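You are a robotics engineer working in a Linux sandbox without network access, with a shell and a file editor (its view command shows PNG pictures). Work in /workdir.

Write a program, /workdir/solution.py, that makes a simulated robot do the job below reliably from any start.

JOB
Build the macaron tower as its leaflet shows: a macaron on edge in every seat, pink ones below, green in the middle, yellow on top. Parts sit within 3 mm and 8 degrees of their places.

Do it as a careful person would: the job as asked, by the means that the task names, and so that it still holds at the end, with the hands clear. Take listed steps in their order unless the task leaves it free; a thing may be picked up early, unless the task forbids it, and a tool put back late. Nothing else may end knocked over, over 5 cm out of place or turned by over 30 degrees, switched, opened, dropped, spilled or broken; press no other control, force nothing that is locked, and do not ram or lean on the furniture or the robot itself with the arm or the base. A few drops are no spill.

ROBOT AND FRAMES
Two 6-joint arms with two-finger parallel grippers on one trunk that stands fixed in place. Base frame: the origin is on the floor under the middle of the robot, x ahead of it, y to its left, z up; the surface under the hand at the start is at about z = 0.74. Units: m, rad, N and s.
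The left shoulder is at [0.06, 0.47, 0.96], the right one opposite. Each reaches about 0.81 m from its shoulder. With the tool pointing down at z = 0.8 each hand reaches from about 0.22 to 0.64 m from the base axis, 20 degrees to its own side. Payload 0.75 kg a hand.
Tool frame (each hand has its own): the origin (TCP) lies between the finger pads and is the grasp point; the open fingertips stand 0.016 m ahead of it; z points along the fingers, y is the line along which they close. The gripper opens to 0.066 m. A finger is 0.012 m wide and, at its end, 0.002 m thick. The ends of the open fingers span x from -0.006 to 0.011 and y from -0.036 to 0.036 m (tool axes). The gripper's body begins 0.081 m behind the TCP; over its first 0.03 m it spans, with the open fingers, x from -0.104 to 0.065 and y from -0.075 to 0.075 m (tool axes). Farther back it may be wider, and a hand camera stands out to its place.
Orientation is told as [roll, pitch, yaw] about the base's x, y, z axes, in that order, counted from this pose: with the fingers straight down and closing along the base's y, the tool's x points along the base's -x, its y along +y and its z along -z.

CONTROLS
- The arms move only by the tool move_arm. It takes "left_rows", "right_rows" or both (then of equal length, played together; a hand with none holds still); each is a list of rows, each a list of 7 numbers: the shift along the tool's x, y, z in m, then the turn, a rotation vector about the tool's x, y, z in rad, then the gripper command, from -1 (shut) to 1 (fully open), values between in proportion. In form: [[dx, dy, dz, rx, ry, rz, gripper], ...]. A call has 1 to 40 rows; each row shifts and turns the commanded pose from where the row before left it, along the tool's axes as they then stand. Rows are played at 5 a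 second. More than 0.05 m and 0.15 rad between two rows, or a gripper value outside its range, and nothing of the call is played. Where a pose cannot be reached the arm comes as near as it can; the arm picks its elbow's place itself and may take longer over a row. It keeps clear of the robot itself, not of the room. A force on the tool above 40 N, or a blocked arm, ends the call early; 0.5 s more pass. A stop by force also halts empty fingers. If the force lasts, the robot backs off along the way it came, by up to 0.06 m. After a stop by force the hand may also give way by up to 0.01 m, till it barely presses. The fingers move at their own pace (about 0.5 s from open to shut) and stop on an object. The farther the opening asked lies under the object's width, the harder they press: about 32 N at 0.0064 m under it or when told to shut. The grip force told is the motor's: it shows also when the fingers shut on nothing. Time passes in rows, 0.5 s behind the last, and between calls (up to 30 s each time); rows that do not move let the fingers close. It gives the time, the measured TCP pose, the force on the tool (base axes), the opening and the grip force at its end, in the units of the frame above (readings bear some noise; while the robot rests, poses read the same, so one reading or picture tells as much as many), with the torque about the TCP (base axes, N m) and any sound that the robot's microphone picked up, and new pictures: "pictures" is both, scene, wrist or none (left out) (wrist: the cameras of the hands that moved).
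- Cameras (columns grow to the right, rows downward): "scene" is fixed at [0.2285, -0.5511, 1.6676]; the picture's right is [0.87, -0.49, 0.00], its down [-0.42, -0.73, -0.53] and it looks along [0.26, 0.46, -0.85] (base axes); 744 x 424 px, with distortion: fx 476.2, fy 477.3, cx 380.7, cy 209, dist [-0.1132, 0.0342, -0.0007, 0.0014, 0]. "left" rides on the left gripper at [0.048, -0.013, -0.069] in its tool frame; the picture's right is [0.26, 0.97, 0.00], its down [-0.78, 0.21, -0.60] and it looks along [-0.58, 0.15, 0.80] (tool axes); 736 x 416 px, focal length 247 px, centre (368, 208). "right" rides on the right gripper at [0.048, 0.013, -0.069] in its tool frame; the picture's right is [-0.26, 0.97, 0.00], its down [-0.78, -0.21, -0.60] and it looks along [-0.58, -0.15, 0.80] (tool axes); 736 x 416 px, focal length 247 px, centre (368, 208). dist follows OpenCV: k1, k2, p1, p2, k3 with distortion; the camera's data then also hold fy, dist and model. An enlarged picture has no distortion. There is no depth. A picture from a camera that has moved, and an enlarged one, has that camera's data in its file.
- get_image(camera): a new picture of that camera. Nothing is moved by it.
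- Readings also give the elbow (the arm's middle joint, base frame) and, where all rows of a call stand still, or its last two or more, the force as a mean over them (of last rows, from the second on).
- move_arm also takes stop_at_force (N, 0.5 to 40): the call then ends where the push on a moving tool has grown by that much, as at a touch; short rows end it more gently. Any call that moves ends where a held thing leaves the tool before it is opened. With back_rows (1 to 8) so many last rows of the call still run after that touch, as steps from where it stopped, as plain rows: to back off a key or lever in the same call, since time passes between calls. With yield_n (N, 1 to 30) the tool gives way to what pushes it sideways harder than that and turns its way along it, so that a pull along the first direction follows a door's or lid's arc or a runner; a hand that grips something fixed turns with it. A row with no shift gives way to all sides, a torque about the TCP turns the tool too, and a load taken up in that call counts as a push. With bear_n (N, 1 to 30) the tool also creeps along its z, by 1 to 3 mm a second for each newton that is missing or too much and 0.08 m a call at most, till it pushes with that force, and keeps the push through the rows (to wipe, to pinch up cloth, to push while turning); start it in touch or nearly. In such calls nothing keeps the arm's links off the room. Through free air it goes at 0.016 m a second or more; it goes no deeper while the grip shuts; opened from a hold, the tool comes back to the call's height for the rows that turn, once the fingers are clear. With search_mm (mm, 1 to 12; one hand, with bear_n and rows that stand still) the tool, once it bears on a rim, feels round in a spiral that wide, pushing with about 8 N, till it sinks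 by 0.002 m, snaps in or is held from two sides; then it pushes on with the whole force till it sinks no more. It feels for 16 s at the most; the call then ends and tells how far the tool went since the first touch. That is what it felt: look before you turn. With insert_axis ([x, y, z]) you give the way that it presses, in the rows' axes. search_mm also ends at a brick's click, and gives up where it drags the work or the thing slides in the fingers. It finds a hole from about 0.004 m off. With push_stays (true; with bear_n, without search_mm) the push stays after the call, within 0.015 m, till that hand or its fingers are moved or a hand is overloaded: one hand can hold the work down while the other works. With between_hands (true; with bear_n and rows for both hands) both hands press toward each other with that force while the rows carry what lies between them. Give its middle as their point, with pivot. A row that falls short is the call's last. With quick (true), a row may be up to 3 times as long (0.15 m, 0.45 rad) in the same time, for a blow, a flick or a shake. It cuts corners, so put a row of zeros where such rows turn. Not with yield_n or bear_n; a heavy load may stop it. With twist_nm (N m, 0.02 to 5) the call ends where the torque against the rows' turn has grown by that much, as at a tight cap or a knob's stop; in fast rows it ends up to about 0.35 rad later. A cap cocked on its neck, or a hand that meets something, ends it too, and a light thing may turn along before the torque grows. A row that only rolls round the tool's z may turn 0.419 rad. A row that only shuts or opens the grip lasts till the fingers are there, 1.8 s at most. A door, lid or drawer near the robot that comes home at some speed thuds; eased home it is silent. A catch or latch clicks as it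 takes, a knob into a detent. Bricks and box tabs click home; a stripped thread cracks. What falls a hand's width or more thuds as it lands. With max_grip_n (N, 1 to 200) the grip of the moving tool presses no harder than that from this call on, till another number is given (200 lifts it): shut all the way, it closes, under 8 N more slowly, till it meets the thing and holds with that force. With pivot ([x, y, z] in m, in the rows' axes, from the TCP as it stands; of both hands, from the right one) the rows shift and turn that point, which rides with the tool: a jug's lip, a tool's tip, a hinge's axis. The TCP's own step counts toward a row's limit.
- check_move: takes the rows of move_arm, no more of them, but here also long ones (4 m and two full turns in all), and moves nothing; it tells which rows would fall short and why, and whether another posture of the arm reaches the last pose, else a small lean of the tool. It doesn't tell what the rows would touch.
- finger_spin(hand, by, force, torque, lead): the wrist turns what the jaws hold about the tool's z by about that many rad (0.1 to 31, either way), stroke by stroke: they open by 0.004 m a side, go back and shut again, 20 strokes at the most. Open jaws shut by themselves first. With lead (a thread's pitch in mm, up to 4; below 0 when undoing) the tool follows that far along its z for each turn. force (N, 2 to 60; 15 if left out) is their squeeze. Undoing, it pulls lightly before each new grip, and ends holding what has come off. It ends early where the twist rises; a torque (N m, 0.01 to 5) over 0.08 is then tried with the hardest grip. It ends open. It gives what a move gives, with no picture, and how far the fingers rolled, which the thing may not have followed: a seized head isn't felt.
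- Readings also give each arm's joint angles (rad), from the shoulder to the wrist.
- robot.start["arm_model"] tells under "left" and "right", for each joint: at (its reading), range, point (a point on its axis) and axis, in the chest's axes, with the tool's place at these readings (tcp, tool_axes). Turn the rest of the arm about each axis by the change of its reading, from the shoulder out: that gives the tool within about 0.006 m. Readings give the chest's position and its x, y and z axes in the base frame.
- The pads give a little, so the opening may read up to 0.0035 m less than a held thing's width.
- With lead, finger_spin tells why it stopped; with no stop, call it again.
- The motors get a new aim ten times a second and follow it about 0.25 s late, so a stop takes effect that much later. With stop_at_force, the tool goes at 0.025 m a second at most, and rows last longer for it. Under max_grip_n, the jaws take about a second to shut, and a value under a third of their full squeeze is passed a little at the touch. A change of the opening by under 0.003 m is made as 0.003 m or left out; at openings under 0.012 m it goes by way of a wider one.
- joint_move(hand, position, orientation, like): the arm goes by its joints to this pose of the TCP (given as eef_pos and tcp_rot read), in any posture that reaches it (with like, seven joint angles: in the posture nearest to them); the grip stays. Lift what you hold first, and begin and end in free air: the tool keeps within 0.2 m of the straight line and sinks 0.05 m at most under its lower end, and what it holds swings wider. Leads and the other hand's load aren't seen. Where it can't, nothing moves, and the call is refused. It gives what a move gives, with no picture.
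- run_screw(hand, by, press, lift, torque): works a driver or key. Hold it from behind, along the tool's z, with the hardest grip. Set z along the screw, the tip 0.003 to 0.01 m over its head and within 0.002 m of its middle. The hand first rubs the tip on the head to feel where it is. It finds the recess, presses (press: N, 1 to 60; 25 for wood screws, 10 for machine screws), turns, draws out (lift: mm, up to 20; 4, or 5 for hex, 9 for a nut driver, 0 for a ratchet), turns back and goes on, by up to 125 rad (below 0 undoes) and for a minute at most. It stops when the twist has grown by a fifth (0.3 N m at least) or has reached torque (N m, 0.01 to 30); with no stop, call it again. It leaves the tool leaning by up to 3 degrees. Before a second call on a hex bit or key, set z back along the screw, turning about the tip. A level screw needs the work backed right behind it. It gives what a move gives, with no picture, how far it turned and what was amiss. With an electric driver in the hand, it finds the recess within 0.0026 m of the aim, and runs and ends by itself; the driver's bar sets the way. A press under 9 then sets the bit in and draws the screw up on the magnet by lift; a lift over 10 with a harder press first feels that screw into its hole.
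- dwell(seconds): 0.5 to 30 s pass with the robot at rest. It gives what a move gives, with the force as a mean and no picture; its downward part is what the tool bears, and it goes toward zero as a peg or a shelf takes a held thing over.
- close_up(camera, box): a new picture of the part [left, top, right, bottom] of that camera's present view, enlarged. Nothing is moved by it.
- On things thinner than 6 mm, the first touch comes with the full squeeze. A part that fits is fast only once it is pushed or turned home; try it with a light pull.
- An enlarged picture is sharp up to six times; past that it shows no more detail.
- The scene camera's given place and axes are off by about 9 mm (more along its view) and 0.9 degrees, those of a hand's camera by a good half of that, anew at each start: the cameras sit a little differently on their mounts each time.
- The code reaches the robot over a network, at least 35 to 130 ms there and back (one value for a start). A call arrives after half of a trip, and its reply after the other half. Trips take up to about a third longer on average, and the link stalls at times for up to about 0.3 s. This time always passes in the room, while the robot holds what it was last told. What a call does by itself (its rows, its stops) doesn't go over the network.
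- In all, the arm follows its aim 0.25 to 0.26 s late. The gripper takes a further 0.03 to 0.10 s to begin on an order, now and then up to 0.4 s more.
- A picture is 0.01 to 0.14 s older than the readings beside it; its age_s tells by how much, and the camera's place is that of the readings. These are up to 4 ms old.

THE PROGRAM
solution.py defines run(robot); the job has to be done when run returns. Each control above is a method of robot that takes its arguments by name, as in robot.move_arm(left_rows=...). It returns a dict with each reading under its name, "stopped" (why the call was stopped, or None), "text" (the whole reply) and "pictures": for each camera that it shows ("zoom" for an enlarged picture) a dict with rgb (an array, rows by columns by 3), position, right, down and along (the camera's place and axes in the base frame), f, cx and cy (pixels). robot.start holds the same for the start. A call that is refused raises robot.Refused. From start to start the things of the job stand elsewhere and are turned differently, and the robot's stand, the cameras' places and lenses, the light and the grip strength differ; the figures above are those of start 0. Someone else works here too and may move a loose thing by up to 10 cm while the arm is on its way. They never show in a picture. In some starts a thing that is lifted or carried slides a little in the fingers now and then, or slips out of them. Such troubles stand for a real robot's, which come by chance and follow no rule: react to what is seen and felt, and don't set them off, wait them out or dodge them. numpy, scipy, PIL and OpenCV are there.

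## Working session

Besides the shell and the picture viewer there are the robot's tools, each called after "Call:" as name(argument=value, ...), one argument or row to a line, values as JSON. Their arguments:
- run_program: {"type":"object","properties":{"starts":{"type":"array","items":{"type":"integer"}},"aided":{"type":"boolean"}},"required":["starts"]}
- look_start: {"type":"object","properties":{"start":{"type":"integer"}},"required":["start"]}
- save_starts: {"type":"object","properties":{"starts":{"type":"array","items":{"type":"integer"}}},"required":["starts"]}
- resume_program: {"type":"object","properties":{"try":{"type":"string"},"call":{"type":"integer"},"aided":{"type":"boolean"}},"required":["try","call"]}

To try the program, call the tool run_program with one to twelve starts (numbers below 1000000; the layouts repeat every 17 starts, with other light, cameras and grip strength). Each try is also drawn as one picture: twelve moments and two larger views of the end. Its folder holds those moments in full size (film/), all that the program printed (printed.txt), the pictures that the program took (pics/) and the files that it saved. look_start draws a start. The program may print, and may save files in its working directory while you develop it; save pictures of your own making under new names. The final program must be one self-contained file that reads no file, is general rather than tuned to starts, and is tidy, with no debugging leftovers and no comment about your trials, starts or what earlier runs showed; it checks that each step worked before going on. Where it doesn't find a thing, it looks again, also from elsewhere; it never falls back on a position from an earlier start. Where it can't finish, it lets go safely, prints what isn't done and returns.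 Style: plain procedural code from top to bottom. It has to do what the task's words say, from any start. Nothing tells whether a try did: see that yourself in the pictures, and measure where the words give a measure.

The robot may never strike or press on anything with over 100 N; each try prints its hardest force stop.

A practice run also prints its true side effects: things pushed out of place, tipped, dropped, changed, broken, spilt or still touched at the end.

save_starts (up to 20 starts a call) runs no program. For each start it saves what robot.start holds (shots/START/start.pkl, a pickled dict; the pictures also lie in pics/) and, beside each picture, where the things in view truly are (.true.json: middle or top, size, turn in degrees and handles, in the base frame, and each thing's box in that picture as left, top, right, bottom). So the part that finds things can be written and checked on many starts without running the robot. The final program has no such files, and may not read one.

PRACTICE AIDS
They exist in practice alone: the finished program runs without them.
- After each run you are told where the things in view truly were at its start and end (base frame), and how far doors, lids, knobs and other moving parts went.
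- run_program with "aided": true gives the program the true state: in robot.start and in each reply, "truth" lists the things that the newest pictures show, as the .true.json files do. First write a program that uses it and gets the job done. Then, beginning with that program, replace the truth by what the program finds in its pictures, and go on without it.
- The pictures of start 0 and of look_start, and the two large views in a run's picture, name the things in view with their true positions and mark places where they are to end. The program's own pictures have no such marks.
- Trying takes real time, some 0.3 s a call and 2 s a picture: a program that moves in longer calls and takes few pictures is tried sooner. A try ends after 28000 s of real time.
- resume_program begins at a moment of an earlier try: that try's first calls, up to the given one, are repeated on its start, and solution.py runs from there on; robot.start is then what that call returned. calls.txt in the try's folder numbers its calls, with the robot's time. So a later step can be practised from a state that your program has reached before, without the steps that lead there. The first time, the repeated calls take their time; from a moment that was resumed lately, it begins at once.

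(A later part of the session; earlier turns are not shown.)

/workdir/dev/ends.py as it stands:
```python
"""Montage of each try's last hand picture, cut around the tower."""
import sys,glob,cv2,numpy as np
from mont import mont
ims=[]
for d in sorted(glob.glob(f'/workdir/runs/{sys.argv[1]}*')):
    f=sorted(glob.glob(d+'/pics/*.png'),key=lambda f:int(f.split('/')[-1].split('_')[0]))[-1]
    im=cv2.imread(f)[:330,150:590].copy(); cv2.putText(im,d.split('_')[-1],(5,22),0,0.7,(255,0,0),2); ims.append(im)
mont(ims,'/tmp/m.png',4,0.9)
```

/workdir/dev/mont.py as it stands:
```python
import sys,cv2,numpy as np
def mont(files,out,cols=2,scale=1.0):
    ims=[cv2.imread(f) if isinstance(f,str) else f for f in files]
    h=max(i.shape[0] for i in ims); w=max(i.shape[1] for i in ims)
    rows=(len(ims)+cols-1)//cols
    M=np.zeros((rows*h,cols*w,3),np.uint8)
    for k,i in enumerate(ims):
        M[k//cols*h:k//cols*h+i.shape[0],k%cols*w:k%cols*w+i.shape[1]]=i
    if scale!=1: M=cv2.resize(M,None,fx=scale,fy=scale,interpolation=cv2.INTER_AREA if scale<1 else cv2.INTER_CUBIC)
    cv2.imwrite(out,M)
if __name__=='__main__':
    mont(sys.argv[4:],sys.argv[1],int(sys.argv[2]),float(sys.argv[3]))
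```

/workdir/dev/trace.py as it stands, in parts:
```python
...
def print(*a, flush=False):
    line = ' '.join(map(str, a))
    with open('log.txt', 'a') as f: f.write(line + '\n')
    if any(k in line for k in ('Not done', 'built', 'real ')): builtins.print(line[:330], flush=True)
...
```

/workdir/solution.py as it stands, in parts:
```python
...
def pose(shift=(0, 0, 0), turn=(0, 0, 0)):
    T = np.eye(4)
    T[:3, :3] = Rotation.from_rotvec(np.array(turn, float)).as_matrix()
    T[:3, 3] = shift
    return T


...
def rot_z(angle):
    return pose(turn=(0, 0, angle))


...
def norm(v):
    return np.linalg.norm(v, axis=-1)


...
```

View /tmp/m.png

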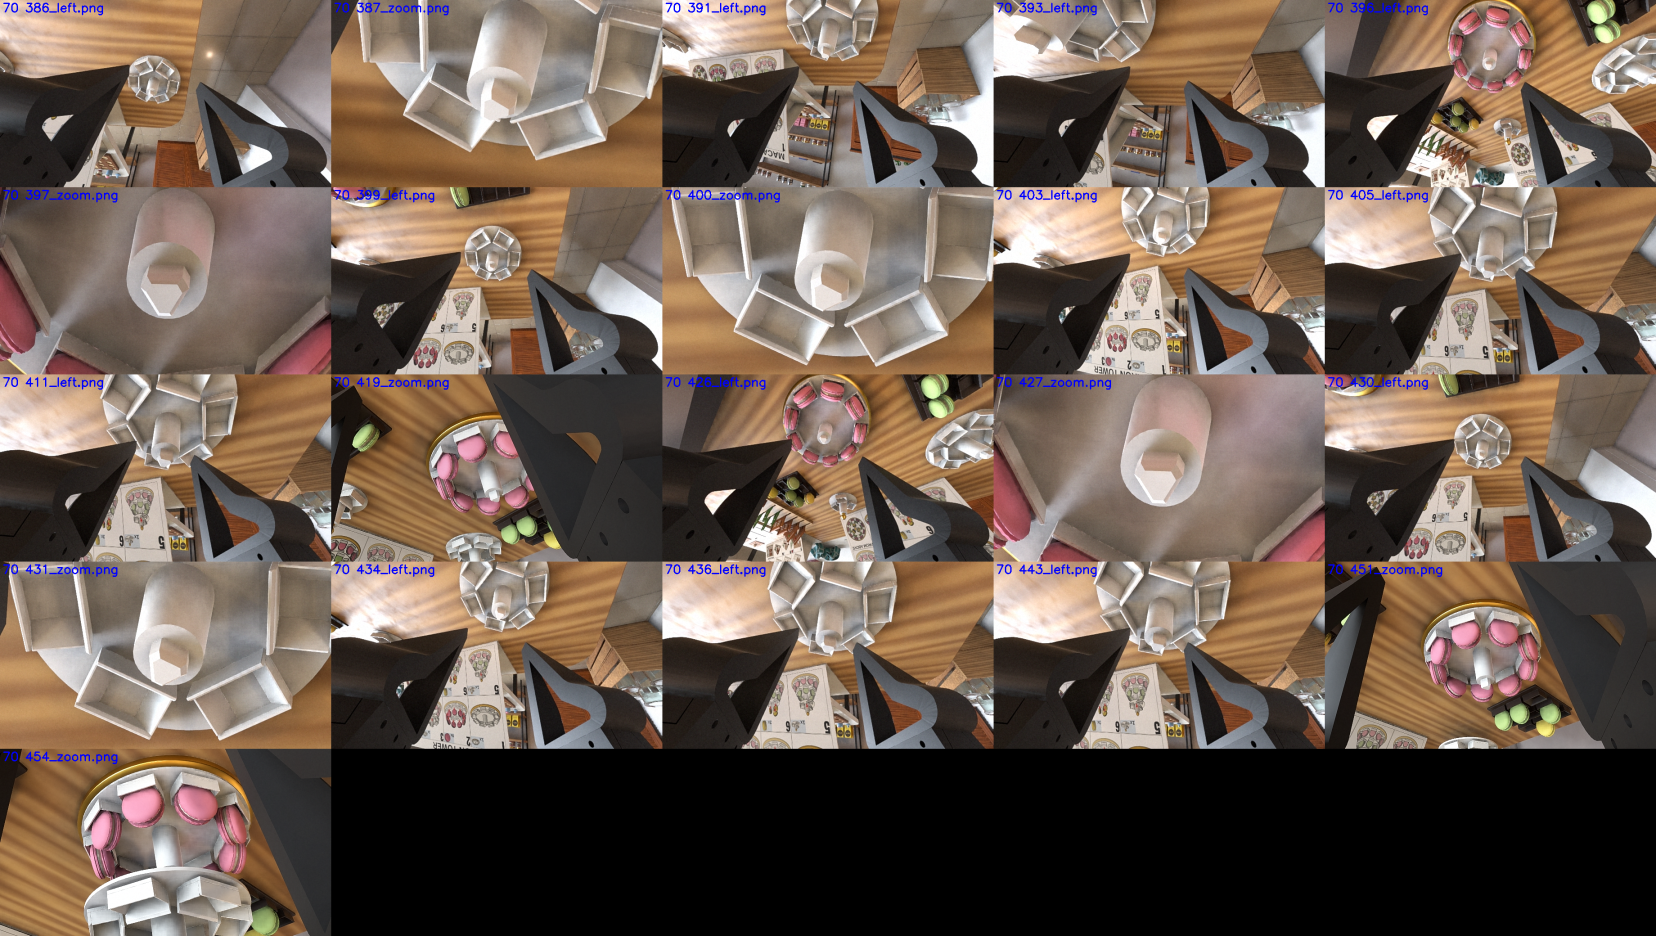

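```bash
cd /workdir; rm -rf runs/040_start*/pics
cat > dev/seats_check.py <<'E'
"""Distances (mm) of reported true end positions from the seats. Lines: start; base x y yaw; middle ...; top ...; macarons x y z (mm)."""
import sys, numpy as np
sys.path.insert(0, '/workdir')
import solution as S
for line in sys.stdin:
    if not line.strip(): continue
    name, *parts = line.strip().split(';')
    v = [np.array(p.split(), float) for p in parts]
    seats = []
    for kind, (x, y, yaw), z in zip((S.BASE, S.MIDDLE, S.TOP), v[:3], (0.74, 0.808, 0.864)):
        T = S.pose((x / 1e3, y / 1e3, z)) @ S.rot_z(yaw * S.DEG)
        seats += [(T @ s)[:3, 3] * 1e3 for s in kind['seats']]
    d = np.array([S.norm(np.array(seats) - m) for m in v[3:]])
    print(name, 'n', len(d), 'distinct seats', len(set(d.argmin(1))), 'max off %.1f' % d.min(1).max(),
          'tiers off %.1f %.1f' % (S.norm((v[1] - v[0])[:2]), S.norm((v[2] - v[1])[:2])),
          'yaw off', [(v[k + 1][2] - v[k][2] + 60) % 120 - 60 for k in (0, 1)])
E
python3 dev/seats_check.py <<'E'
68;343 -36 103;343 -36 -17;343 -36 -17;390 27 779;339 42 779;290 21 778;266 -26 778;418 -19 779;320 -110 778;277 -77 779;373 -107 778;412 -71 778;331 16 835;382 0 834;292 -21 835;355 -88 835
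69;339 -12 69;340 -13 -51;340 -12 -51;380 54 778;327 64 778;281 39 779;262 -11 778;413 13 778;325 -88 778;279 -61 778;377 -80 779;412 -40 779;359 37 834;306 29 834;392 -5 835;287 -21 834
70;364 -13 -103;365 -13 139;365 -14 -101;317 49 778;368 65 779;417 44 778;441 -3 778;289 4 778;387 -87 779;334 -84 778;295 -48 778;375 39 835;324 22 834;415 4 835;354 -66 835;314 -31 834
71;348 5 -121;348 5 -1;348 6 -1;323 79 779;376 77 779;282 45 778;271 -7 778;416 42 778;346 -73 779;297 -53 779;396 -56 778;424 -10 778;322 52 834;376 51 835;295 6 835;374 -42 834
72;346 3 109;346 3 -11;347 3 -131;386 69 778;334 79 778;288 54 778;269 4 779;420 28 778;331 -73 778;286 -46 778;384 -66 779;419 -25 778;329 53 834;381 44 835;294 13 835;311 -38 834
73;355 15 60;356 15 -61;356 15 60;405 74 778;355 92 779;305 74 778;279 28 778;432 29 778;329 -58 779;288 -24 778;382 -58 779;423 -23 779;383 61 834;330 61 834;328 -31 835;382 -32 835
74;342 3 115;342 3 -126;341 3 114;375 73 779;322 79 779;279 48 778;265 -3 778;413 36 778;335 -74 779;287 -52 779;387 -61 779;417 -17 779;320 52 834;373 46 835;288 9 835;310 -41 835
75;336 -7 171;336 -7 -69;336 -6 171;296 60 778;348 70 778;395 44 778;414 -5 778;263 18 779;351 -83 779;397 -56 779;299 -75 779;264 -35 778;316 43 834;369 35 835;283 1 835;302 -49 835
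76;349 -13 -93;349 -12 147;348 -12 -93;392 52 779;340 64 779;293 40 779;271 -8 778;423 10 778;331 -88 779;287 -59 778;384 -83 779;420 -43 779;352 41 834;304 17 834;397 12 835;301 -36 835
77;350 72 178;350 73 -63;349 73 57;302 134 778;353 150 778;402 130 778;274 89 778;320 1 779;281 36 778;325 121 834;379 118 834;297 75 835;321 28 835;351 105 890;376 56 890;321 59 891
78;346 48 100;346 48 -20;346 47 -20;296 108 778;346 126 779;396 108 778;269 62 778;422 61 778;372 -25 779;278 9 778;336 100 834;387 82 835;295 66 835;305 13 835;326 71 890;335 18 890
79;350 -11 163;351 -11 165;350 -11 -76;320 60 778;373 63 779;415 31 779;427 -21 778;281 23 778;355 -89 778;404 -68 778;304 -74 778;275 -29 778;337 41 835;389 27 834;299 3 835;364 -63 835
E
rm -rf __pycache__; du -sh runs
```

```text
68 n 13 distinct seats 13 max off 1.8 tiers off 0.0 0.0 yaw off [np.float64(0.0), np.float64(0.0)]
69 n 13 distinct seats 13 max off 1.9 tiers off 1.4 1.0 yaw off [np.float64(0.0), np.float64(0.0)]
70 n 13 distinct seats 13 max off 1.7 tiers off 1.0 1.0 yaw off [np.float64(2.0), np.float64(0.0)]
71 n 13 distinct seats 13 max off 1.5 tiers off 0.0 1.0 yaw off [np.float64(0.0), np.float64(0.0)]
72 n 13 distinct seats 13 max off 1.7 tiers off 0.0 1.0 yaw off [np.float64(0.0), np.float64(0.0)]
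73 n 13 distinct seats 13 max off 1.7 tiers off 1.0 0.0 yaw off [np.float64(-1.0), np.float64(1.0)]
74 n 13 distinct seats 13 max off 1.5 tiers off 0.0 1.0 yaw off [np.float64(-1.0), np.float64(0.0)]
75 n 13 distinct seats 13 max off 1.4 tiers off 0.0 1.0 yaw off [np.float64(0.0), np.float64(0.0)]
76 n 13 distinct seats 13 max off 1.5 tiers off 1.0 1.0 yaw off [np.float64(0.0), np.float64(0.0)]
77 n 13 distinct seats 13 max off 1.9 tiers off 1.0 1.0 yaw off [np.float64(-1.0), np.float64(0.0)]
78 n 13 distinct seats 13 max off 1.8 tiers off 0.0 1.0 yaw off [np.float64(0.0), np.float64(0.0)]
79 n 13 distinct seats 13 max off 1.9 tiers off 1.0 1.0 yaw off [np.float64(2.0), np.float64(-1.0)]
1.6G	runs
```

Call:
run_program(
  starts=[80,81,82,83,84,85,86,87,88,89,90,91],
)

```text
start 80: the program ran to its end; ended at 1323 s after 867 calls; force stops 0; side effects: none; picture: runs/045_start80/film.png
truly, at the start (base frame, m): tower base middle [0.42, 0.065, 0.78], turned 20.0 degrees; middle tier middle [0.689, 0.325, 0.774], turned 126.0 degrees; top tier middle [0.618, -0.205, 0.779], turned -117.0 degrees; macaron middle [0.383, 0.378, 0.768], turned -180.0 degrees; macaron middle [0.383, 0.274, 0.768], turned -180.0 degrees; macaron middle [0.429, 0.326, 0.768], turned 180.0 degrees; macaron middle [0.475, 0.378, 0.768], turned -180.0 degrees; macaron middle [0.475, 0.326, 0.768], turned -180.0 degrees; macaron middle [0.404, -0.196, 0.768], turned 178.0 degrees; macaron middle [0.452, -0.146, 0.768], turned 178.0 degrees; macaron middle [0.447, -0.25, 0.768], turned 178.0 degrees; macaron middle [0.493, -0.252, 0.768], turned 178.0 degrees; macaron middle [0.383, 0.326, 0.768], turned -180.0 degrees; macaron middle [0.429, 0.274, 0.768],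 turned 180.0 degrees; macaron middle [0.475, 0.274, 0.768], turned -180.0 degrees; macaron middle [0.406, -0.144, 0.768], turned 178.0 degrees
truly, at the end (base frame, m): tower base middle [0.327, 0.01, 0.78], turned 20.0 degrees; middle tier middle [0.327, 0.01, 0.842], turned 140.0 degrees; top tier middle [0.327, 0.01, 0.903], turned -99.0 degrees; macaron middle [0.276, 0.069, 0.778], turned 124.0 degrees; macaron middle [0.326, 0.088, 0.778], turned 90.0 degrees; macaron middle [0.376, 0.07, 0.778], turned 50.0 degrees; macaron middle [0.403, 0.024, 0.778], turned 9.0 degrees; macaron middle [0.25, 0.023, 0.779], turned 157.0 degrees; macaron middle [0.354, -0.063, 0.779], turned -85.0 degrees; macaron middle [0.394, -0.028, 0.778], turned -30.0 degrees; macaron middle [0.301, -0.063, 0.778], turned -110.0 degrees; macaron middle [0.26, -0.029, 0.779], turned -132.0 degrees; macaron middle [0.336, 0.063, 0.835], turned 130.0 degrees; macaron middle [0.286, 0.045, 0.835], turned 128.0 degrees; macaron middle [0.377, 0.029, 0.835], turned 43.0 degrees; macaron middle [0.318, -0.042, 0.835], turned -120.0 degrees
The tower is built.

start 81: the program ran to its end; ended at 1298 s after 764 calls; force stops 0; side effects: none; picture: runs/045_start81/film.png
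truly, at the start (base frame, m): tower base middle [0.569, 0.046, 0.78], turned 4.0 degrees; middle tier middle [0.695, 0.317, 0.774], turned -88.0 degrees; top tier middle [0.678, -0.155, 0.779], turned -93.0 degrees; macaron middle [0.446, 0.376, 0.768], turned 171.0 degrees; macaron middle [0.429, 0.273, 0.768], turned 171.0 degrees; macaron middle [0.483, 0.317, 0.768], turned 171.0 degrees; macaron middle [0.537, 0.361, 0.768], turned 171.0 degrees; macaron middle [0.528, 0.31, 0.768], turned 171.0 degrees; macaron middle [0.482, -0.215, 0.768], turned -179.0 degrees; macaron middle [0.527, -0.162, 0.768], turned -179.0 degrees; macaron middle [0.53, -0.266, 0.768], turned -179.0 degrees; macaron middle [0.576, -0.265, 0.768], turned -179.0 degrees; macaron middle [0.438, 0.325, 0.768], turned 171.0 degrees; macaron middle [0.475, 0.266, 0.768], turned 171.0 degrees; macaron middle [0.52, 0.259, 0.768], turned 171.0 degrees; macaron middle [0.481, -0.163, 0.768], turned -179.0 degrees
truly, at the end (base frame, m): tower base middle [0.353, 0.007, 0.78], turned 9.0 degrees; middle tier middle [0.353, 0.006, 0.842], turned -111.0 degrees; top tier middle [0.353, 0.006, 0.903], turned -111.0 degrees; macaron middle [0.315, 0.075, 0.779], turned 88.0 degrees; macaron middle [0.367, 0.083, 0.779], turned 92.0 degrees; macaron middle [0.413, 0.056, 0.779], turned 52.0 degrees; macaron middle [0.43, 0.006, 0.779], turned -19.0 degrees; macaron middle [0.28, 0.034, 0.778], turned 166.0 degrees; macaron middle [0.365, -0.07, 0.778], turned -81.0 degrees; macaron middle [0.412, -0.044, 0.778], turned -41.0 degrees; macaron middle [0.313, -0.06, 0.779], turned -138.0 degrees; macaron middle [0.28, -0.019, 0.778], turned -161.0 degrees; macaron middle [0.372, 0.056, 0.834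], turned 69.0 degrees; macaron middle [0.319, 0.048, 0.834], turned 121.0 degrees; macaron middle [0.406, 0.015, 0.835], turned -35.0 degrees; macaron middle [0.334, -0.044, 0.834], turned -111.0 degrees
The tower is built.

start 82: the program ran to its end; ended at 1271 s after 791 calls; force stops 0; side effects: none; picture: runs/045_start82/film.png
truly, at the start (base frame, m): tower base middle [0.513, 0.128, 0.78], turned -105.0 degrees; middle tier middle [0.727, 0.387, 0.774], turned 101.0 degrees; top tier middle [0.613, -0.158, 0.779], turned 1.0 degrees; macaron middle [0.444, 0.44, 0.768], turned 172.0 degrees; macaron middle [0.43, 0.337, 0.768], turned 172.0 degrees; macaron middle [0.482, 0.382, 0.768], turned 172.0 degrees; macaron middle [0.535, 0.428, 0.768], turned 172.0 degrees; macaron middle [0.528, 0.376, 0.768], turned 172.0 degrees; macaron middle [0.413, -0.134, 0.768], turned -173.0 degrees; macaron middle [0.452, -0.076, 0.768], turned -173.0 degrees; macaron middle [0.465, -0.18, 0.768], turned -173.0 degrees; macaron middle [0.51, -0.174, 0.768], turned -173.0 degrees; macaron middle [0.437, 0.388, 0.768], turned 172.0 degrees; macaron middle [0.475, 0.331, 0.768], turned 172.0 degrees; macaron middle [0.521, 0.325, 0.768], turned 172.0 degrees; macaron middle [0.406, -0.082, 0.768], turned -173.0 degrees
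truly, at the end (base frame, m): tower base middle [0.343, 0.075, 0.78], turned -109.0 degrees; middle tier middle [0.343, 0.074, 0.842], turned 11.0 degrees; top tier middle [0.343, 0.075, 0.903], turned 11.0 degrees; macaron middle [0.303, 0.141, 0.779], turned 113.0 degrees; macaron middle [0.355, 0.152, 0.779], turned 81.0 degrees; macaron middle [0.401, 0.126, 0.779], turned 64.0 degrees; macaron middle [0.269, 0.1, 0.778], turned 161.0 degrees; macaron middle [0.358, -0.001, 0.778], turned -17.0 degrees; macaron middle [0.404, 0.027, 0.779], turned -85.0 degrees; macaron middle [0.305, 0.006, 0.779], turned -129.0 degrees; macaron middle [0.271, 0.047, 0.779], turned 166.0 degrees; macaron middle [0.36, 0.125, 0.835], turned 104.0 degrees; macaron middle [0.308, 0.115, 0.835], turned 115.0 degrees; macaron middle [0.395, 0.085, 0.835], turned -35.0 degrees; macaron middle [0.325, 0.023, 0.835], turned -138.0 degrees; macaron middle [0.29, 0.064, 0.834], turned 128.0 degrees
The tower is built.

start 83: the program ran to its end; ended at 1276 s after 820 calls; force stops 0; side effects: none; picture: runs/045_start83/film.png
truly, at the start (base frame, m): tower base middle [0.498, 0.001, 0.78], turned -79.0 degrees; middle tier middle [0.625, 0.284, 0.774], turned 35.0 degrees; top tier middle [0.637, -0.263, 0.779], turned 15.0 degrees; macaron middle [0.384, 0.335, 0.768], turned 158.0 degrees; macaron middle [0.346, 0.239, 0.768], turned 158.0 degrees; macaron middle [0.408, 0.27, 0.768], turned 158.0 degrees; macaron middle [0.47, 0.301, 0.768], turned 158.0 degrees; macaron middle [0.45, 0.253, 0.768], turned 158.0 degrees; macaron middle [0.424, -0.24, 0.768], turned 169.0 degrees; macaron middle [0.479, -0.198, 0.768], turned 169.0 degrees; macaron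 middle [0.459, -0.3, 0.768], turned 169.0 degrees; macaron middle [0.504, -0.309, 0.768], turned 169.0 degrees; macaron middle [0.365, 0.287, 0.768], turned 158.0 degrees; macaron middle [0.388, 0.222, 0.768], turned 158.0 degrees; macaron middle [0.431, 0.204, 0.768], turned 158.0 degrees; macaron middle [0.434, -0.189, 0.768], turned 169.0 degrees
truly, at the end (base frame, m): tower base middle [0.352, 0.005, 0.78], turned -80.0 degrees; middle tier middle [0.352, 0.005, 0.842], turned 41.0 degrees; top tier middle [0.352, 0.005, 0.903], turned 40.0 degrees; macaron middle [0.325, 0.078, 0.778], turned 112.0 degrees; macaron middle [0.378, 0.079, 0.779], turned 100.0 degrees; macaron middle [0.419, 0.044, 0.778], turned 30.0 degrees; macaron middle [0.428, -0.008, 0.779], turned -63.0 degrees; macaron middle [0.284, 0.043, 0.778], turned 150.0 degrees; macaron middle [0.352, -0.073, 0.778], turned -90.0 degrees; macaron middle [0.402, -0.054, 0.779], turned -32.0 degrees; macaron middle [0.302, -0.055, 0.778], turned -139.0 degrees; macaron middle [0.275, -0.009, 0.779], turned 178.0 degrees; macaron middle [0.342, 0.058, 0.834], turned 163.0 degrees; macaron middle [0.392, 0.04, 0.834], turned 41.0 degrees; macaron middle [0.301, 0.023, 0.834], turned 161.0 degrees; macaron middle [0.362, -0.047, 0.835], turned -130.0 degrees
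The tower is built.

start 84: the program ran to its end; ended at 1307 s after 864 calls; force stops 0; side effects: none; picture: runs/045_start84/film.png
truly, at the start (base frame, m): tower base middle [0.57, 0.062, 0.78], turned -16.0 degrees; middle tier middle [0.687, 0.359, 0.774], turned 126.0 degrees; top tier middle [0.624, -0.223, 0.779], turned -109.0 degrees; macaron middle [0.396, 0.384, 0.768], turned 160.0 degrees; macaron middle [0.361, 0.286, 0.768], turned 161.0 degrees; macaron middle [0.422, 0.319, 0.768], turned 161.0 degrees; macaron middle [0.482, 0.353, 0.768], turned 160.0 degrees; macaron middle [0.465, 0.304, 0.768], turned 160.0 degrees; macaron middle [0.409, -0.231, 0.768], turned -179.0 degrees; macaron middle [0.455, -0.178, 0.768], turned -179.0 degrees; macaron middle [0.456, -0.282, 0.768], turned -179.0 degrees; macaron middle [0.502, -0.282, 0.768], turned -179.0 degrees; macaron middle [0.378, 0.335, 0.768], turned 160.0 degrees; macaron middle [0.404, 0.27, 0.768], turned 161.0 degrees; macaron middle [0.448, 0.255, 0.768], turned 160.0 degrees; macaron middle [0.409, -0.179, 0.768], turned -179.0 degrees
truly, at the end (base frame, m): tower base middle [0.344, 0.016, 0.78], turned -6.0 degrees; middle tier middle [0.344, 0.015, 0.842], turned 115.0 degrees; top tier middle [0.343, 0.015, 0.903], turned -126.0 degrees; macaron middle [0.378, 0.086, 0.779], turned 29.0 degrees; macaron middle [0.325, 0.091, 0.778], turned 104.0 degrees; macaron middle [0.281, 0.061, 0.778], turned 144.0 degrees; macaron middle [0.267, 0.01, 0.779], turned 171.0 degrees; macaron middle [0.415, 0.048, 0.779], turned -7.0 degrees; macaron middle [0.336, -0.061, 0.779], turned -109.0 degrees; macaron middle [0.288, -0.038, 0.778], turned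 -136.0 degrees; macaron middle [0.388, -0.048, 0.778], turned -56.0 degrees; macaron middle [0.418, -0.005, 0.779], turned -36.0 degrees; macaron middle [0.321, 0.064, 0.834], turned 115.0 degrees; macaron middle [0.375, 0.059, 0.835], turned 20.0 degrees; macaron middle [0.29, 0.02, 0.835], turned 128.0 degrees; macaron middle [0.366, -0.033, 0.835], turned -28.0 degrees
The tower is built.

start 85: the program ran to its end; ended at 1332 s after 824 calls; force stops 0; side effects: none; picture: runs/045_start85/film.png
truly, at the start (base frame, m): tower base middle [0.624, -0.096, 0.78], turned 93.0 degrees; middle tier middle [0.73, 0.193, 0.774], turned -57.0 degrees; top tier middle [0.683, -0.309, 0.779], turned -111.0 degrees; macaron middle [0.441, 0.192, 0.768], turned -152.0 degrees; macaron middle [0.491, 0.1, 0.768], turned -152.0 degrees; macaron middle [0.506, 0.168, 0.768], turned -152.0 degrees; macaron middle [0.522, 0.236, 0.768], turned -151.0 degrees; macaron middle [0.547, 0.19, 0.768], turned -151.0 degrees; macaron middle [0.443, -0.386, 0.768], turned -143.0 degrees; macaron middle [0.449, -0.317, 0.768], turned -143.0 degrees; macaron middle [0.511, -0.4, 0.768], turned -143.0 degrees; macaron middle [0.548, -0.373, 0.768], turned -143.0 degrees; macaron middle [0.466, 0.146, 0.768], turned -152.0 degrees; macaron middle [0.531, 0.122, 0.768], turned -152.0 degrees; macaron middle [0.571, 0.144, 0.768], turned -152.0 degrees; macaron middle [0.412, -0.344, 0.768], turned -143.0 degrees
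truly, at the end (base frame, m): tower base middle [0.341, -0.033, 0.78], turned 99.0 degrees; middle tier middle [0.342, -0.033, 0.842], turned -21.0 degrees; top tier middle [0.342, -0.032, 0.903], turned -20.0 degrees; macaron middle [0.392, 0.026, 0.778], turned 49.0 degrees; macaron middle [0.342, 0.045, 0.779], turned 89.0 degrees; macaron middle [0.292, 0.027, 0.778], turned 129.0 degrees; macaron middle [0.265, -0.018, 0.779], turned -173.0 degrees; macaron middle [0.418, -0.02, 0.778], turned 9.0 degrees; macaron middle [0.314, -0.105, 0.779], turned -132.0 degrees; macaron middle [0.274, -0.071, 0.779], turned -160.0 degrees; macaron middle [0.367, -0.106, 0.779], turned -56.0 degrees; macaron middle [0.408, -0.073, 0.779], turned -59.0 degrees; macaron middle [0.333, 0.02, 0.834], turned 38.0 degrees; macaron middle [0.383, 0.001, 0.834], turned -23.0 degrees; macaron middle [0.292, -0.014, 0.835], turned -127.0 degrees; macaron middle [0.35, -0.086, 0.835], turned -121.0 degrees
The tower is built.

start 86: the program ran to its end; ended at 1292 s after 834 calls; force stops 0; side effects: none; picture: runs/045_start86/film.png
truly, at the start (base frame, m): tower base middle [0.379, -0.075, 0.78], turned 71.0 degrees; middle tier middle [0.718, 0.164, 0.774], turned -72.0 degrees; top tier middle [0.673, -0.334, 0.779], turned -107.0 degrees; macaron middle [0.46, 0.226, 0.768], turned -166.0 degrees; macaron middle [0.484, 0.125, 0.768], turned -167.0 degrees; macaron middle [0.517, 0.186, 0.768], turned -166.0 degrees; macaron middle [0.549, 0.247, 0.768], turned -166.0 degrees; macaron middle [0.562, 0.197, 0.768], turned -166.0 degrees; macaron middle [0.465, -0.367, 0.768], turned -176.0 degrees; macaron middle [0.507, -0.312, 0.768],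 turned -176.0 degrees; macaron middle [0.514, -0.416, 0.768], turned -176.0 degrees; macaron middle [0.56, -0.413, 0.768], turned -176.0 degrees; macaron middle [0.472, 0.175, 0.768], turned -166.0 degrees; macaron middle [0.529, 0.135, 0.768], turned -166.0 degrees; macaron middle [0.574, 0.146, 0.768], turned -166.0 degrees; macaron middle [0.461, -0.315, 0.768], turned -176.0 degrees
truly, at the end (base frame, m): tower base middle [0.349, -0.015, 0.78], turned 69.0 degrees; middle tier middle [0.35, -0.015, 0.842], turned -51.0 degrees; top tier middle [0.35, -0.016, 0.903], turned -51.0 degrees; macaron middle [0.389, 0.052, 0.779], turned 74.0 degrees; macaron middle [0.337, 0.062, 0.779], turned 65.0 degrees; macaron middle [0.29, 0.036, 0.778], turned 139.0 degrees; macaron middle [0.272, -0.014, 0.778], turned -176.0 degrees; macaron middle [0.422, 0.011, 0.778], turned 25.0 degrees; macaron middle [0.335, -0.092, 0.779], turned -97.0 degrees; macaron middle [0.289, -0.064, 0.778], turned -144.0 degrees; macaron middle [0.387, -0.083, 0.778], turned -53.0 degrees; macaron middle [0.369, 0.035, 0.834], turned 62.0 degrees; macaron middle [0.316, 0.026, 0.835], turned -178.0 degrees; macaron middle [0.403, -0.007, 0.835], turned -65.0 degrees; macaron middle [0.331, -0.065, 0.835], turned -164.0 degrees; macaron middle [0.296, -0.024, 0.835], turned -139.0 degrees
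The tower is built.

start 87: the program ran to its end; ended at 1256 s after 809 calls; force stops 0; side effects: none; picture: runs/045_start87/film.png
truly, at the start (base frame, m): tower base middle [0.364, -0.013, 0.78], turned -103.0 degrees; middle tier middle [0.694, 0.295, 0.774], turned 144.0 degrees; top tier middle [0.637, -0.168, 0.779], turned -116.0 degrees; macaron middle [0.383, 0.292, 0.768], turned -178.0 degrees; macaron middle [0.386, 0.188, 0.768], turned -179.0 degrees; macaron middle [0.43, 0.242, 0.768], turned -178.0 degrees; macaron middle [0.475, 0.295, 0.768], turned -178.0 degrees; macaron middle [0.476, 0.243, 0.768], turned -178.0 degrees; macaron middle [0.413, -0.266, 0.768], turned 168.0 degrees; macaron middle [0.469, -0.225, 0.768], turned 168.0 degrees; macaron middle [0.448, -0.327, 0.768], turned 168.0 degrees; macaron middle [0.493, -0.336, 0.768], turned 168.0 degrees; macaron middle [0.384, 0.24, 0.768], turned -178.0 degrees; macaron middle [0.432, 0.19, 0.768], turned -178.0 degrees; macaron middle [0.478, 0.191, 0.768], turned -178.0 degrees; macaron middle [0.424, -0.215, 0.768], turned 168.0 degrees
truly, at the end (base frame, m): tower base middle [0.364, -0.013, 0.78], turned -103.0 degrees; middle tier middle [0.364, -0.013, 0.842], turned 137.0 degrees; top tier middle [0.364, -0.013, 0.903], turned -103.0 degrees; macaron middle [0.318, 0.049, 0.778], turned 120.0 degrees; macaron middle [0.368, 0.065, 0.779], turned 135.0 degrees; macaron middle [0.417, 0.044, 0.779], turned 60.0 degrees; macaron middle [0.441, -0.003, 0.779], turned -29.0 degrees; macaron middle [0.289, 0.004, 0.778], turned 164.0 degrees; macaron middle [0.387, -0.087, 0.778], turned -80.0 degrees; macaron middle [0.429, -0.055, 0.779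], turned -53.0 degrees; macaron middle [0.334, -0.084, 0.778], turned -108.0 degrees; macaron middle [0.295, -0.048, 0.778], turned -151.0 degrees; macaron middle [0.376, 0.039, 0.835], turned 29.0 degrees; macaron middle [0.325, 0.023, 0.835], turned 120.0 degrees; macaron middle [0.416, 0.003, 0.834], turned -45.0 degrees; macaron middle [0.353, -0.065, 0.834], turned -110.0 degrees
The tower is built.

start 88: the program ran to its end; ended at 1226 s after 792 calls; force stops 0; side effects: none; picture: runs/045_start88/film.png
truly, at the start (base frame, m): tower base middle [0.512, -0.006, 0.78], turned -116.0 degrees; middle tier middle [0.744, 0.269, 0.774], turned -1.0 degrees; top tier middle [0.647, -0.24, 0.779], turned -102.0 degrees; macaron middle [0.422, 0.313, 0.768], turned 175.0 degrees; macaron middle [0.413, 0.21, 0.768], turned 175.0 degrees; macaron middle [0.463, 0.257, 0.768], turned 175.0 degrees; macaron middle [0.514, 0.305, 0.768], turned 175.0 degrees; macaron middle [0.509, 0.253, 0.768], turned 175.0 degrees; macaron middle [0.435, -0.268, 0.768], turned 170.0 degrees; macaron middle [0.49, -0.225, 0.768], turned 170.0 degrees; macaron middle [0.472, -0.327, 0.768], turned 170.0 degrees; macaron middle [0.517, -0.335, 0.768], turned 170.0 degrees; macaron middle [0.418, 0.262, 0.768], turned 175.0 degrees; macaron middle [0.459, 0.206, 0.768], turned 175.0 degrees; macaron middle [0.504, 0.201, 0.768], turned 175.0 degrees; macaron middle [0.445, -0.217, 0.768], turned 170.0 degrees
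truly, at the end (base frame, m): tower base middle [0.35, 0.008, 0.78], turned -121.0 degrees; middle tier middle [0.351, 0.008, 0.842], turned 1.0 degrees; top tier middle [0.351, 0.008, 0.903], turned -121.0 degrees; macaron middle [0.324, 0.082, 0.779], turned 110.0 degrees; macaron middle [0.377, 0.08, 0.778], turned 66.0 degrees; macaron middle [0.284, 0.047, 0.779], turned 120.0 degrees; macaron middle [0.274, -0.005, 0.778], turned -162.0 degrees; macaron middle [0.418, 0.046, 0.778], turned 22.0 degrees; macaron middle [0.35, -0.07, 0.779], turned -91.0 degrees; macaron middle [0.3, -0.051, 0.778], turned -136.0 degrees; macaron middle [0.4, -0.052, 0.778], turned -51.0 degrees; macaron middle [0.427, -0.007, 0.779], turned -38.0 degrees; macaron middle [0.323, 0.054, 0.835], turned 131.0 degrees; macaron middle [0.376, 0.055, 0.834], turned 62.0 degrees; macaron middle [0.297, 0.007, 0.835], turned -158.0 degrees; macaron middle [0.378, -0.038, 0.834], turned 3.0 degrees
The tower is built.

start 89: the program ran to its end; ended at 1332 s after 837 calls; force stops 0; side effects: none; picture: runs/045_start89/film.png
truly, at the start (base frame, m): tower base middle [0.535, 0.028, 0.78], turned 102.0 degrees; middle tier middle [0.739, 0.259, 0.774], turned 90.0 degrees; top tier middle [0.616, -0.228, 0.779], turned -131.0 degrees; macaron middle [0.384, 0.33, 0.768], turned 169.0 degrees; macaron middle [0.364, 0.228, 0.768], turned 169.0 degrees; macaron middle [0.419, 0.271, 0.768], turned 169.0 degrees; macaron middle [0.474, 0.313, 0.768], turned 169.0 degrees; macaron middle [0.464, 0.262, 0.768], turned 169.0 degrees; macaron middle [0.392, -0.273, 0.768], turned -170.0 degrees; macaron middle [0.428, -0.214, 0.768], turned -170.0 degrees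; macaron middle [0.446, -0.316, 0.768], turned -170.0 degrees; macaron middle [0.491, -0.309, 0.768], turned -170.0 degrees; macaron middle [0.374, 0.279, 0.768], turned 169.0 degrees; macaron middle [0.41, 0.22, 0.768], turned 169.0 degrees; macaron middle [0.455, 0.211, 0.768], turned 169.0 degrees; macaron middle [0.383, -0.222, 0.768], turned -170.0 degrees
truly, at the end (base frame, m): tower base middle [0.34, 0.003, 0.78], turned 108.0 degrees; middle tier middle [0.339, 0.003, 0.842], turned -11.0 degrees; top tier middle [0.339, 0.003, 0.903], turned -132.0 degrees; macaron middle [0.381, 0.069, 0.778], turned 52.0 degrees; macaron middle [0.329, 0.079, 0.778], turned 98.0 degrees; macaron middle [0.282, 0.055, 0.779], turned 99.0 degrees; macaron middle [0.262, 0.005, 0.778], turned 178.0 degrees; macaron middle [0.414, 0.027, 0.779], turned 3.0 degrees; macaron middle [0.324, -0.074, 0.779], turned -102.0 degrees; macaron middle [0.279, -0.045, 0.779], turned -127.0 degrees; macaron middle [0.376, -0.066, 0.779], turned -14.0 degrees; macaron middle [0.322, 0.054, 0.834], turned 109.0 degrees; macaron middle [0.375, 0.043, 0.835], turned 14.0 degrees; macaron middle [0.287, 0.014, 0.835], turned 179.0 degrees; macaron middle [0.304, -0.037, 0.834], turned -131.0 degrees; macaron middle [0.316, 0.024, 0.891], turned 153.0 degrees
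The tower is built.

start 90: the program ran to its end; ended at 1292 s after 819 calls; force stops 0; side effects: none; picture: runs/045_start90/film.png
truly, at the start (base frame, m): tower base middle [0.422, 0.065, 0.78], turned 63.0 degrees; middle tier middle [0.758, 0.362, 0.774], turned -45.0 degrees; top tier middle [0.661, -0.202, 0.779], turned 88.0 degrees; macaron middle [0.493, 0.401, 0.768], turned 176.0 degrees; macaron middle [0.486, 0.297, 0.768], turned 176.0 degrees; macaron middle [0.535, 0.346, 0.768], turned 176.0 degrees; macaron middle [0.585, 0.395, 0.768], turned 176.0 degrees; macaron middle [0.581, 0.343, 0.768], turned 176.0 degrees; macaron middle [0.464, -0.233, 0.768], turned 175.0 degrees; macaron middle [0.514, -0.185, 0.768], turned 175.0 degrees; macaron middle [0.505, -0.288, 0.768], turned 175.0 degrees; macaron middle [0.551, -0.292, 0.768], turned 175.0 degrees; macaron middle [0.489, 0.349, 0.768], turned 176.0 degrees; macaron middle [0.532, 0.294, 0.768], turned 176.0 degrees; macaron middle [0.578, 0.291, 0.768], turned 176.0 degrees; macaron middle [0.468, -0.181, 0.768], turned 175.0 degrees
truly, at the end (base frame, m): tower base middle [0.344, 0.004, 0.78], turned 60.0 degrees; middle tier middle [0.345, 0.004, 0.842], turned -61.0 degrees; top tier middle [0.345, 0.004, 0.903], turned 59.0 degrees; macaron middle [0.394, 0.064, 0.778], turned 44.0 degrees; macaron middle [0.345, 0.082, 0.779], turned 74.0 degrees; macaron middle [0.295, 0.064, 0.779], turned 106.0 degrees; macaron middle [0.268, 0.018, 0.779], turned 124.0 degrees; macaron middle [0.421, 0.018, 0.779], turned -38.0 degrees; macaron middle [0.318, -0.068, 0.778], turned -111.0 degrees; macaron middle [0.277, -0.034, 0.779], turned -134.0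 degrees; macaron middle [0.371, -0.069, 0.779], turned -56.0 degrees; macaron middle [0.411, -0.034, 0.779], turned -6.0 degrees; macaron middle [0.372, 0.05, 0.834], turned 59.0 degrees; macaron middle [0.318, 0.051, 0.834], turned 119.0 degrees; macaron middle [0.398, 0.004, 0.835], turned -48.0 degrees; macaron middle [0.317, -0.042, 0.835], turned -107.0 degrees
The tower is built.

start 91: the program ran to its end; ended at 1287 s after 757 calls; force stops 0; side effects: none; picture: runs/045_start91/film.png
truly, at the start (base frame, m): tower base middle [0.556, -0.035, 0.78], turned 112.0 degrees; middle tier middle [0.775, 0.236, 0.774], turned -98.0 degrees; top tier middle [0.684, -0.322, 0.779], turned 69.0 degrees; macaron middle [0.454, 0.29, 0.768], turned 180.0 degrees; macaron middle [0.454, 0.186, 0.768], turned 180.0 degrees; macaron middle [0.5, 0.238, 0.768], turned 180.0 degrees; macaron middle [0.546, 0.29, 0.768], turned 180.0 degrees; macaron middle [0.546, 0.238, 0.768], turned 180.0 degrees; macaron middle [0.407, -0.287, 0.768], turned 158.0 degrees; macaron middle [0.469, -0.256, 0.768], turned 158.0 degrees; macaron middle [0.43, -0.352, 0.768], turned 158.0 degrees; macaron middle [0.473, -0.369, 0.768], turned 158.0 degrees; macaron middle [0.454, 0.238, 0.768], turned 180.0 degrees; macaron middle [0.5, 0.186, 0.768], turned 180.0 degrees; macaron middle [0.546, 0.186, 0.768], turned 180.0 degrees; macaron middle [0.426, -0.239, 0.768], turned 158.0 degrees
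truly, at the end (base frame, m): tower base middle [0.343, 0.002, 0.78], turned 114.0 degrees; middle tier middle [0.344, 0.002, 0.842], turned -126.0 degrees; top tier middle [0.345, 0.002, 0.903], turned 114.0 degrees; macaron middle [0.377, 0.072, 0.779], turned 77.0 degrees; macaron middle [0.324, 0.078, 0.779], turned 123.0 degrees; macaron middle [0.28, 0.047, 0.779], turned 132.0 degrees; macaron middle [0.266, -0.004, 0.778], turned -176.0 degrees; macaron middle [0.414, 0.034, 0.779], turned 9.0 degrees; macaron middle [0.336, -0.075, 0.778], turned -102.0 degrees; macaron middle [0.288, -0.052, 0.778], turned -136.0 degrees; macaron middle [0.387, -0.062, 0.778], turned -58.0 degrees; macaron middle [0.418, -0.019, 0.778], turned -20.0 degrees; macaron middle [0.322, 0.051, 0.835], turned 127.0 degrees; macaron middle [0.375, 0.045, 0.834], turned -8.0 degrees; macaron middle [0.291, 0.007, 0.835], turned -148.0 degrees; macaron middle [0.313, -0.042, 0.834], turned -128.0 degrees
The tower is built.
```

```bash
cd /workdir; (cd dev; python3 ends.py 045); python3 - <<'E'
import glob
for s in range(80,92):
    d=f'/workdir/runs/045_start{s}'
    fs=sorted(glob.glob(d+'/pics/*.png'),key=lambda f:int(f.split('/')[-1].split('_')[0]))
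    z=[int(f.split('/')[-1].split('_')[0]) for f in fs if 'zoom' in f]
    jm=[l.split()[0] for l in open(d+'/calls.txt') if 'joint_move' in l]
    print(s,'joint_move',jm,'zooms',[k for k in z if k>60])
E
python3 dev/seats_check.py <<'E' | sed 's/np.float64//g'
80;327 10 20;327 10 140;327 10 -99;276 69 778;326 88 778;376 70 778;403 24 778;250 23 779;354 -63 779;394 -28 778;301 -63 778;260 -29 779;336 63 835;286 45 835;377 29 835;318 -42 835
81;353 7 9;353 6 -111;353 6 -111;315 75 779;367 83 779;413 56 779;430 6 779;280 34 778;365 -70 778;412 -44 778;313 -60 779;280 -19 778;372 56 834;319 48 834;406 15 835;334 -44 834
82;343 75 -109;343 74 11;343 75 11;303 141 779;355 152 779;401 126 779;269 100 778;358 -1 778;404 27 779;305 6 779;271 47 779;360 125 835;308 115 835;395 85 835;325 23 835;290 64 834
83;352 5 -80;352 5 41;352 5 40;325 78 778;378 79 779;419 44 778;428 -8 779;284 43 778;352 -73 778;402 -54 779;302 -55 778;275 -9 779;342 58 834;392 40 834;301 23 834;362 -47 835
84;344 16 -6;344 15 115;343 15 -126;378 86 779;325 91 778;281 61 778;267 10 779;415 48 779;336 -61 779;288 -38 778;388 -48 778;418 -5 779;321 64 834;375 59 835;290 20 835;366 -33 835
85;341 -33 99;342 -33 -21;342 -32 -20;392 26 778;342 45 779;292 27 778;265 -18 779;418 -20 778;314 -105 779;274 -71 779;367 -106 779;408 -73 779;333 20 834;383 1 834;292 -14 835;350 -86 835
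86;349 -15 69;350 -15 -51;350 -16 -51;389 52 779;337 62 779;290 36 778;272 -14 778;422 11 778;335 -92 779;289 -64 778;387 -83 778;369 35 834;316 26 835;403 -7 835;331 -65 835;296 -24 835
87;364 -13 -103;364 -13 137;364 -13 -103;318 49 778;368 65 779;417 44 779;441 -3 779;289 4 778;387 -87 778;429 -55 779;334 -84 778;295 -48 778;376 39 835;325 23 835;416 3 834;353 -65 834
88;350 8 -121;351 8 1;351 8 -121;324 82 779;377 80 778;284 47 779;274 -5 778;418 46 778;350 -70 779;300 -51 778;400 -52 778;427 -7 779;323 54 835;376 55 834;297 7 835;378 -38 834
89;340 3 108;339 3 -11;339 3 -132;381 69 778;329 79 778;282 55 779;262 5 778;414 27 779;324 -74 779;279 -45 779;376 -66 779;322 54 834;375 43 835;287 14 835;304 -37 834;316 24 891
90;344 4 60;345 4 -61;345 4 59;394 64 778;345 82 779;295 64 779;268 18 779;421 18 779;318 -68 778;277 -34 779;371 -69 779;411 -34 779;372 50 834;318 51 834;398 4 835;317 -42 835
91;343 2 114;344 2 -126;345 2 114;377 72 779;324 78 779;280 47 779;266 -4 778;414 34 779;336 -75 778;288 -52 778;387 -62 778;418 -19 778;322 51 835;375 45 834;291 7 835;313 -42 834
E
rm -rf __pycache__; du -sh runs; cmp solution.py bak/solution_final_b.py && echo same
```

```text
80 joint_move ['4', '7'] zooms [436, 439, 467, 469, 477, 482, 484, 490, 745, 782, 784, 791, 800, 802, 809]
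81 joint_move ['4', '7'] zooms [398, 401, 411, 414, 431, 433, 438, 444, 446, 452, 664, 686, 688, 696, 705, 707, 713]
82 joint_move ['4', '7'] zooms [418, 422, 445, 448, 455, 464, 466, 472, 689, 712, 714, 721, 728, 730, 739, 741, 747]
83 joint_move ['4', '7'] zooms [423, 426, 447, 449, 456, 461, 463, 470, 716, 741, 743, 751, 758, 767, 769, 775]
84 joint_move ['4', '7'] zooms [461, 465, 474, 477, 498, 500, 508, 517, 519, 525, 755, 777, 779, 787, 796, 798, 804]
85 joint_move ['4', '7', '491'] zooms [436, 439, 460, 462, 470, 477, 479, 485, 541, 544, 547, 551, 555, 558, 564, 729, 757, 759, 766, 771, 773, 779]
86 joint_move ['4', '7'] zooms [409, 413, 451, 453, 461, 470, 472, 478, 709, 746, 748, 755, 764, 767, 773]
87 joint_move ['4', '7'] zooms [410, 413, 434, 436, 444, 453, 455, 461, 691, 721, 723, 730, 739, 742, 748]
88 joint_move ['4', '7'] zooms [395, 398, 419, 422, 429, 436, 441, 443, 450, 670, 693, 695, 702, 707, 717, 719, 725]
89 joint_move ['4', '7', '836'] zooms [433, 436, 457, 459, 466, 476, 478, 484, 730, 753, 755, 762, 771, 773, 779]
90 joint_move ['4', '7'] zooms [414, 417, 443, 446, 453, 462, 464, 470, 715, 738, 740, 747, 754, 756, 763]
91 joint_move ['4', '7'] zooms [385, 388, 421, 424, 441, 443, 450, 457, 459, 466, 674, 694, 696, 700, 709, 711, 717]
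80 n 13 distinct seats 13 max off 1.8 tiers off 0.0 0.0 yaw off [(0.0), (1.0)]
81 n 13 distinct seats 13 max off 1.5 tiers off 1.0 0.0 yaw off [(0.0), (0.0)]
82 n 13 distinct seats 13 max off 1.6 tiers off 1.0 1.0 yaw off [(0.0), (0.0)]
83 n 13 distinct seats 13 max off 1.6 tiers off 0.0 0.0 yaw off [(1.0), (-1.0)]
84 n 13 distinct seats 13 max off 1.8 tiers off 1.0 1.0 yaw off [(1.0), (-1.0)]
85 n 13 distinct seats 13 max off 1.7 tiers off 1.0 1.0 yaw off [(0.0), (1.0)]
86 n 13 distinct seats 13 max off 1.6 tiers off 1.0 1.0 yaw off [(0.0), (0.0)]
87 n 13 distinct seats 13 max off 1.7 tiers off 0.0 0.0 yaw off [(0.0), (0.0)]
88 n 13 distinct seats 13 max off 1.9 tiers off 1.0 0.0 yaw off [(2.0), (-2.0)]
89 n 13 distinct seats 13 max off 1.8 tiers off 1.0 0.0 yaw off [(1.0), (-1.0)]
90 n 13 distinct seats 13 max off 2.0 tiers off 1.0 0.0 yaw off [(-1.0), (0.0)]
91 n 13 distinct seats 13 max off 1.7 tiers off 1.0 1.0 yaw off [(0.0), (0.0)]
2.6G	runs
same
```

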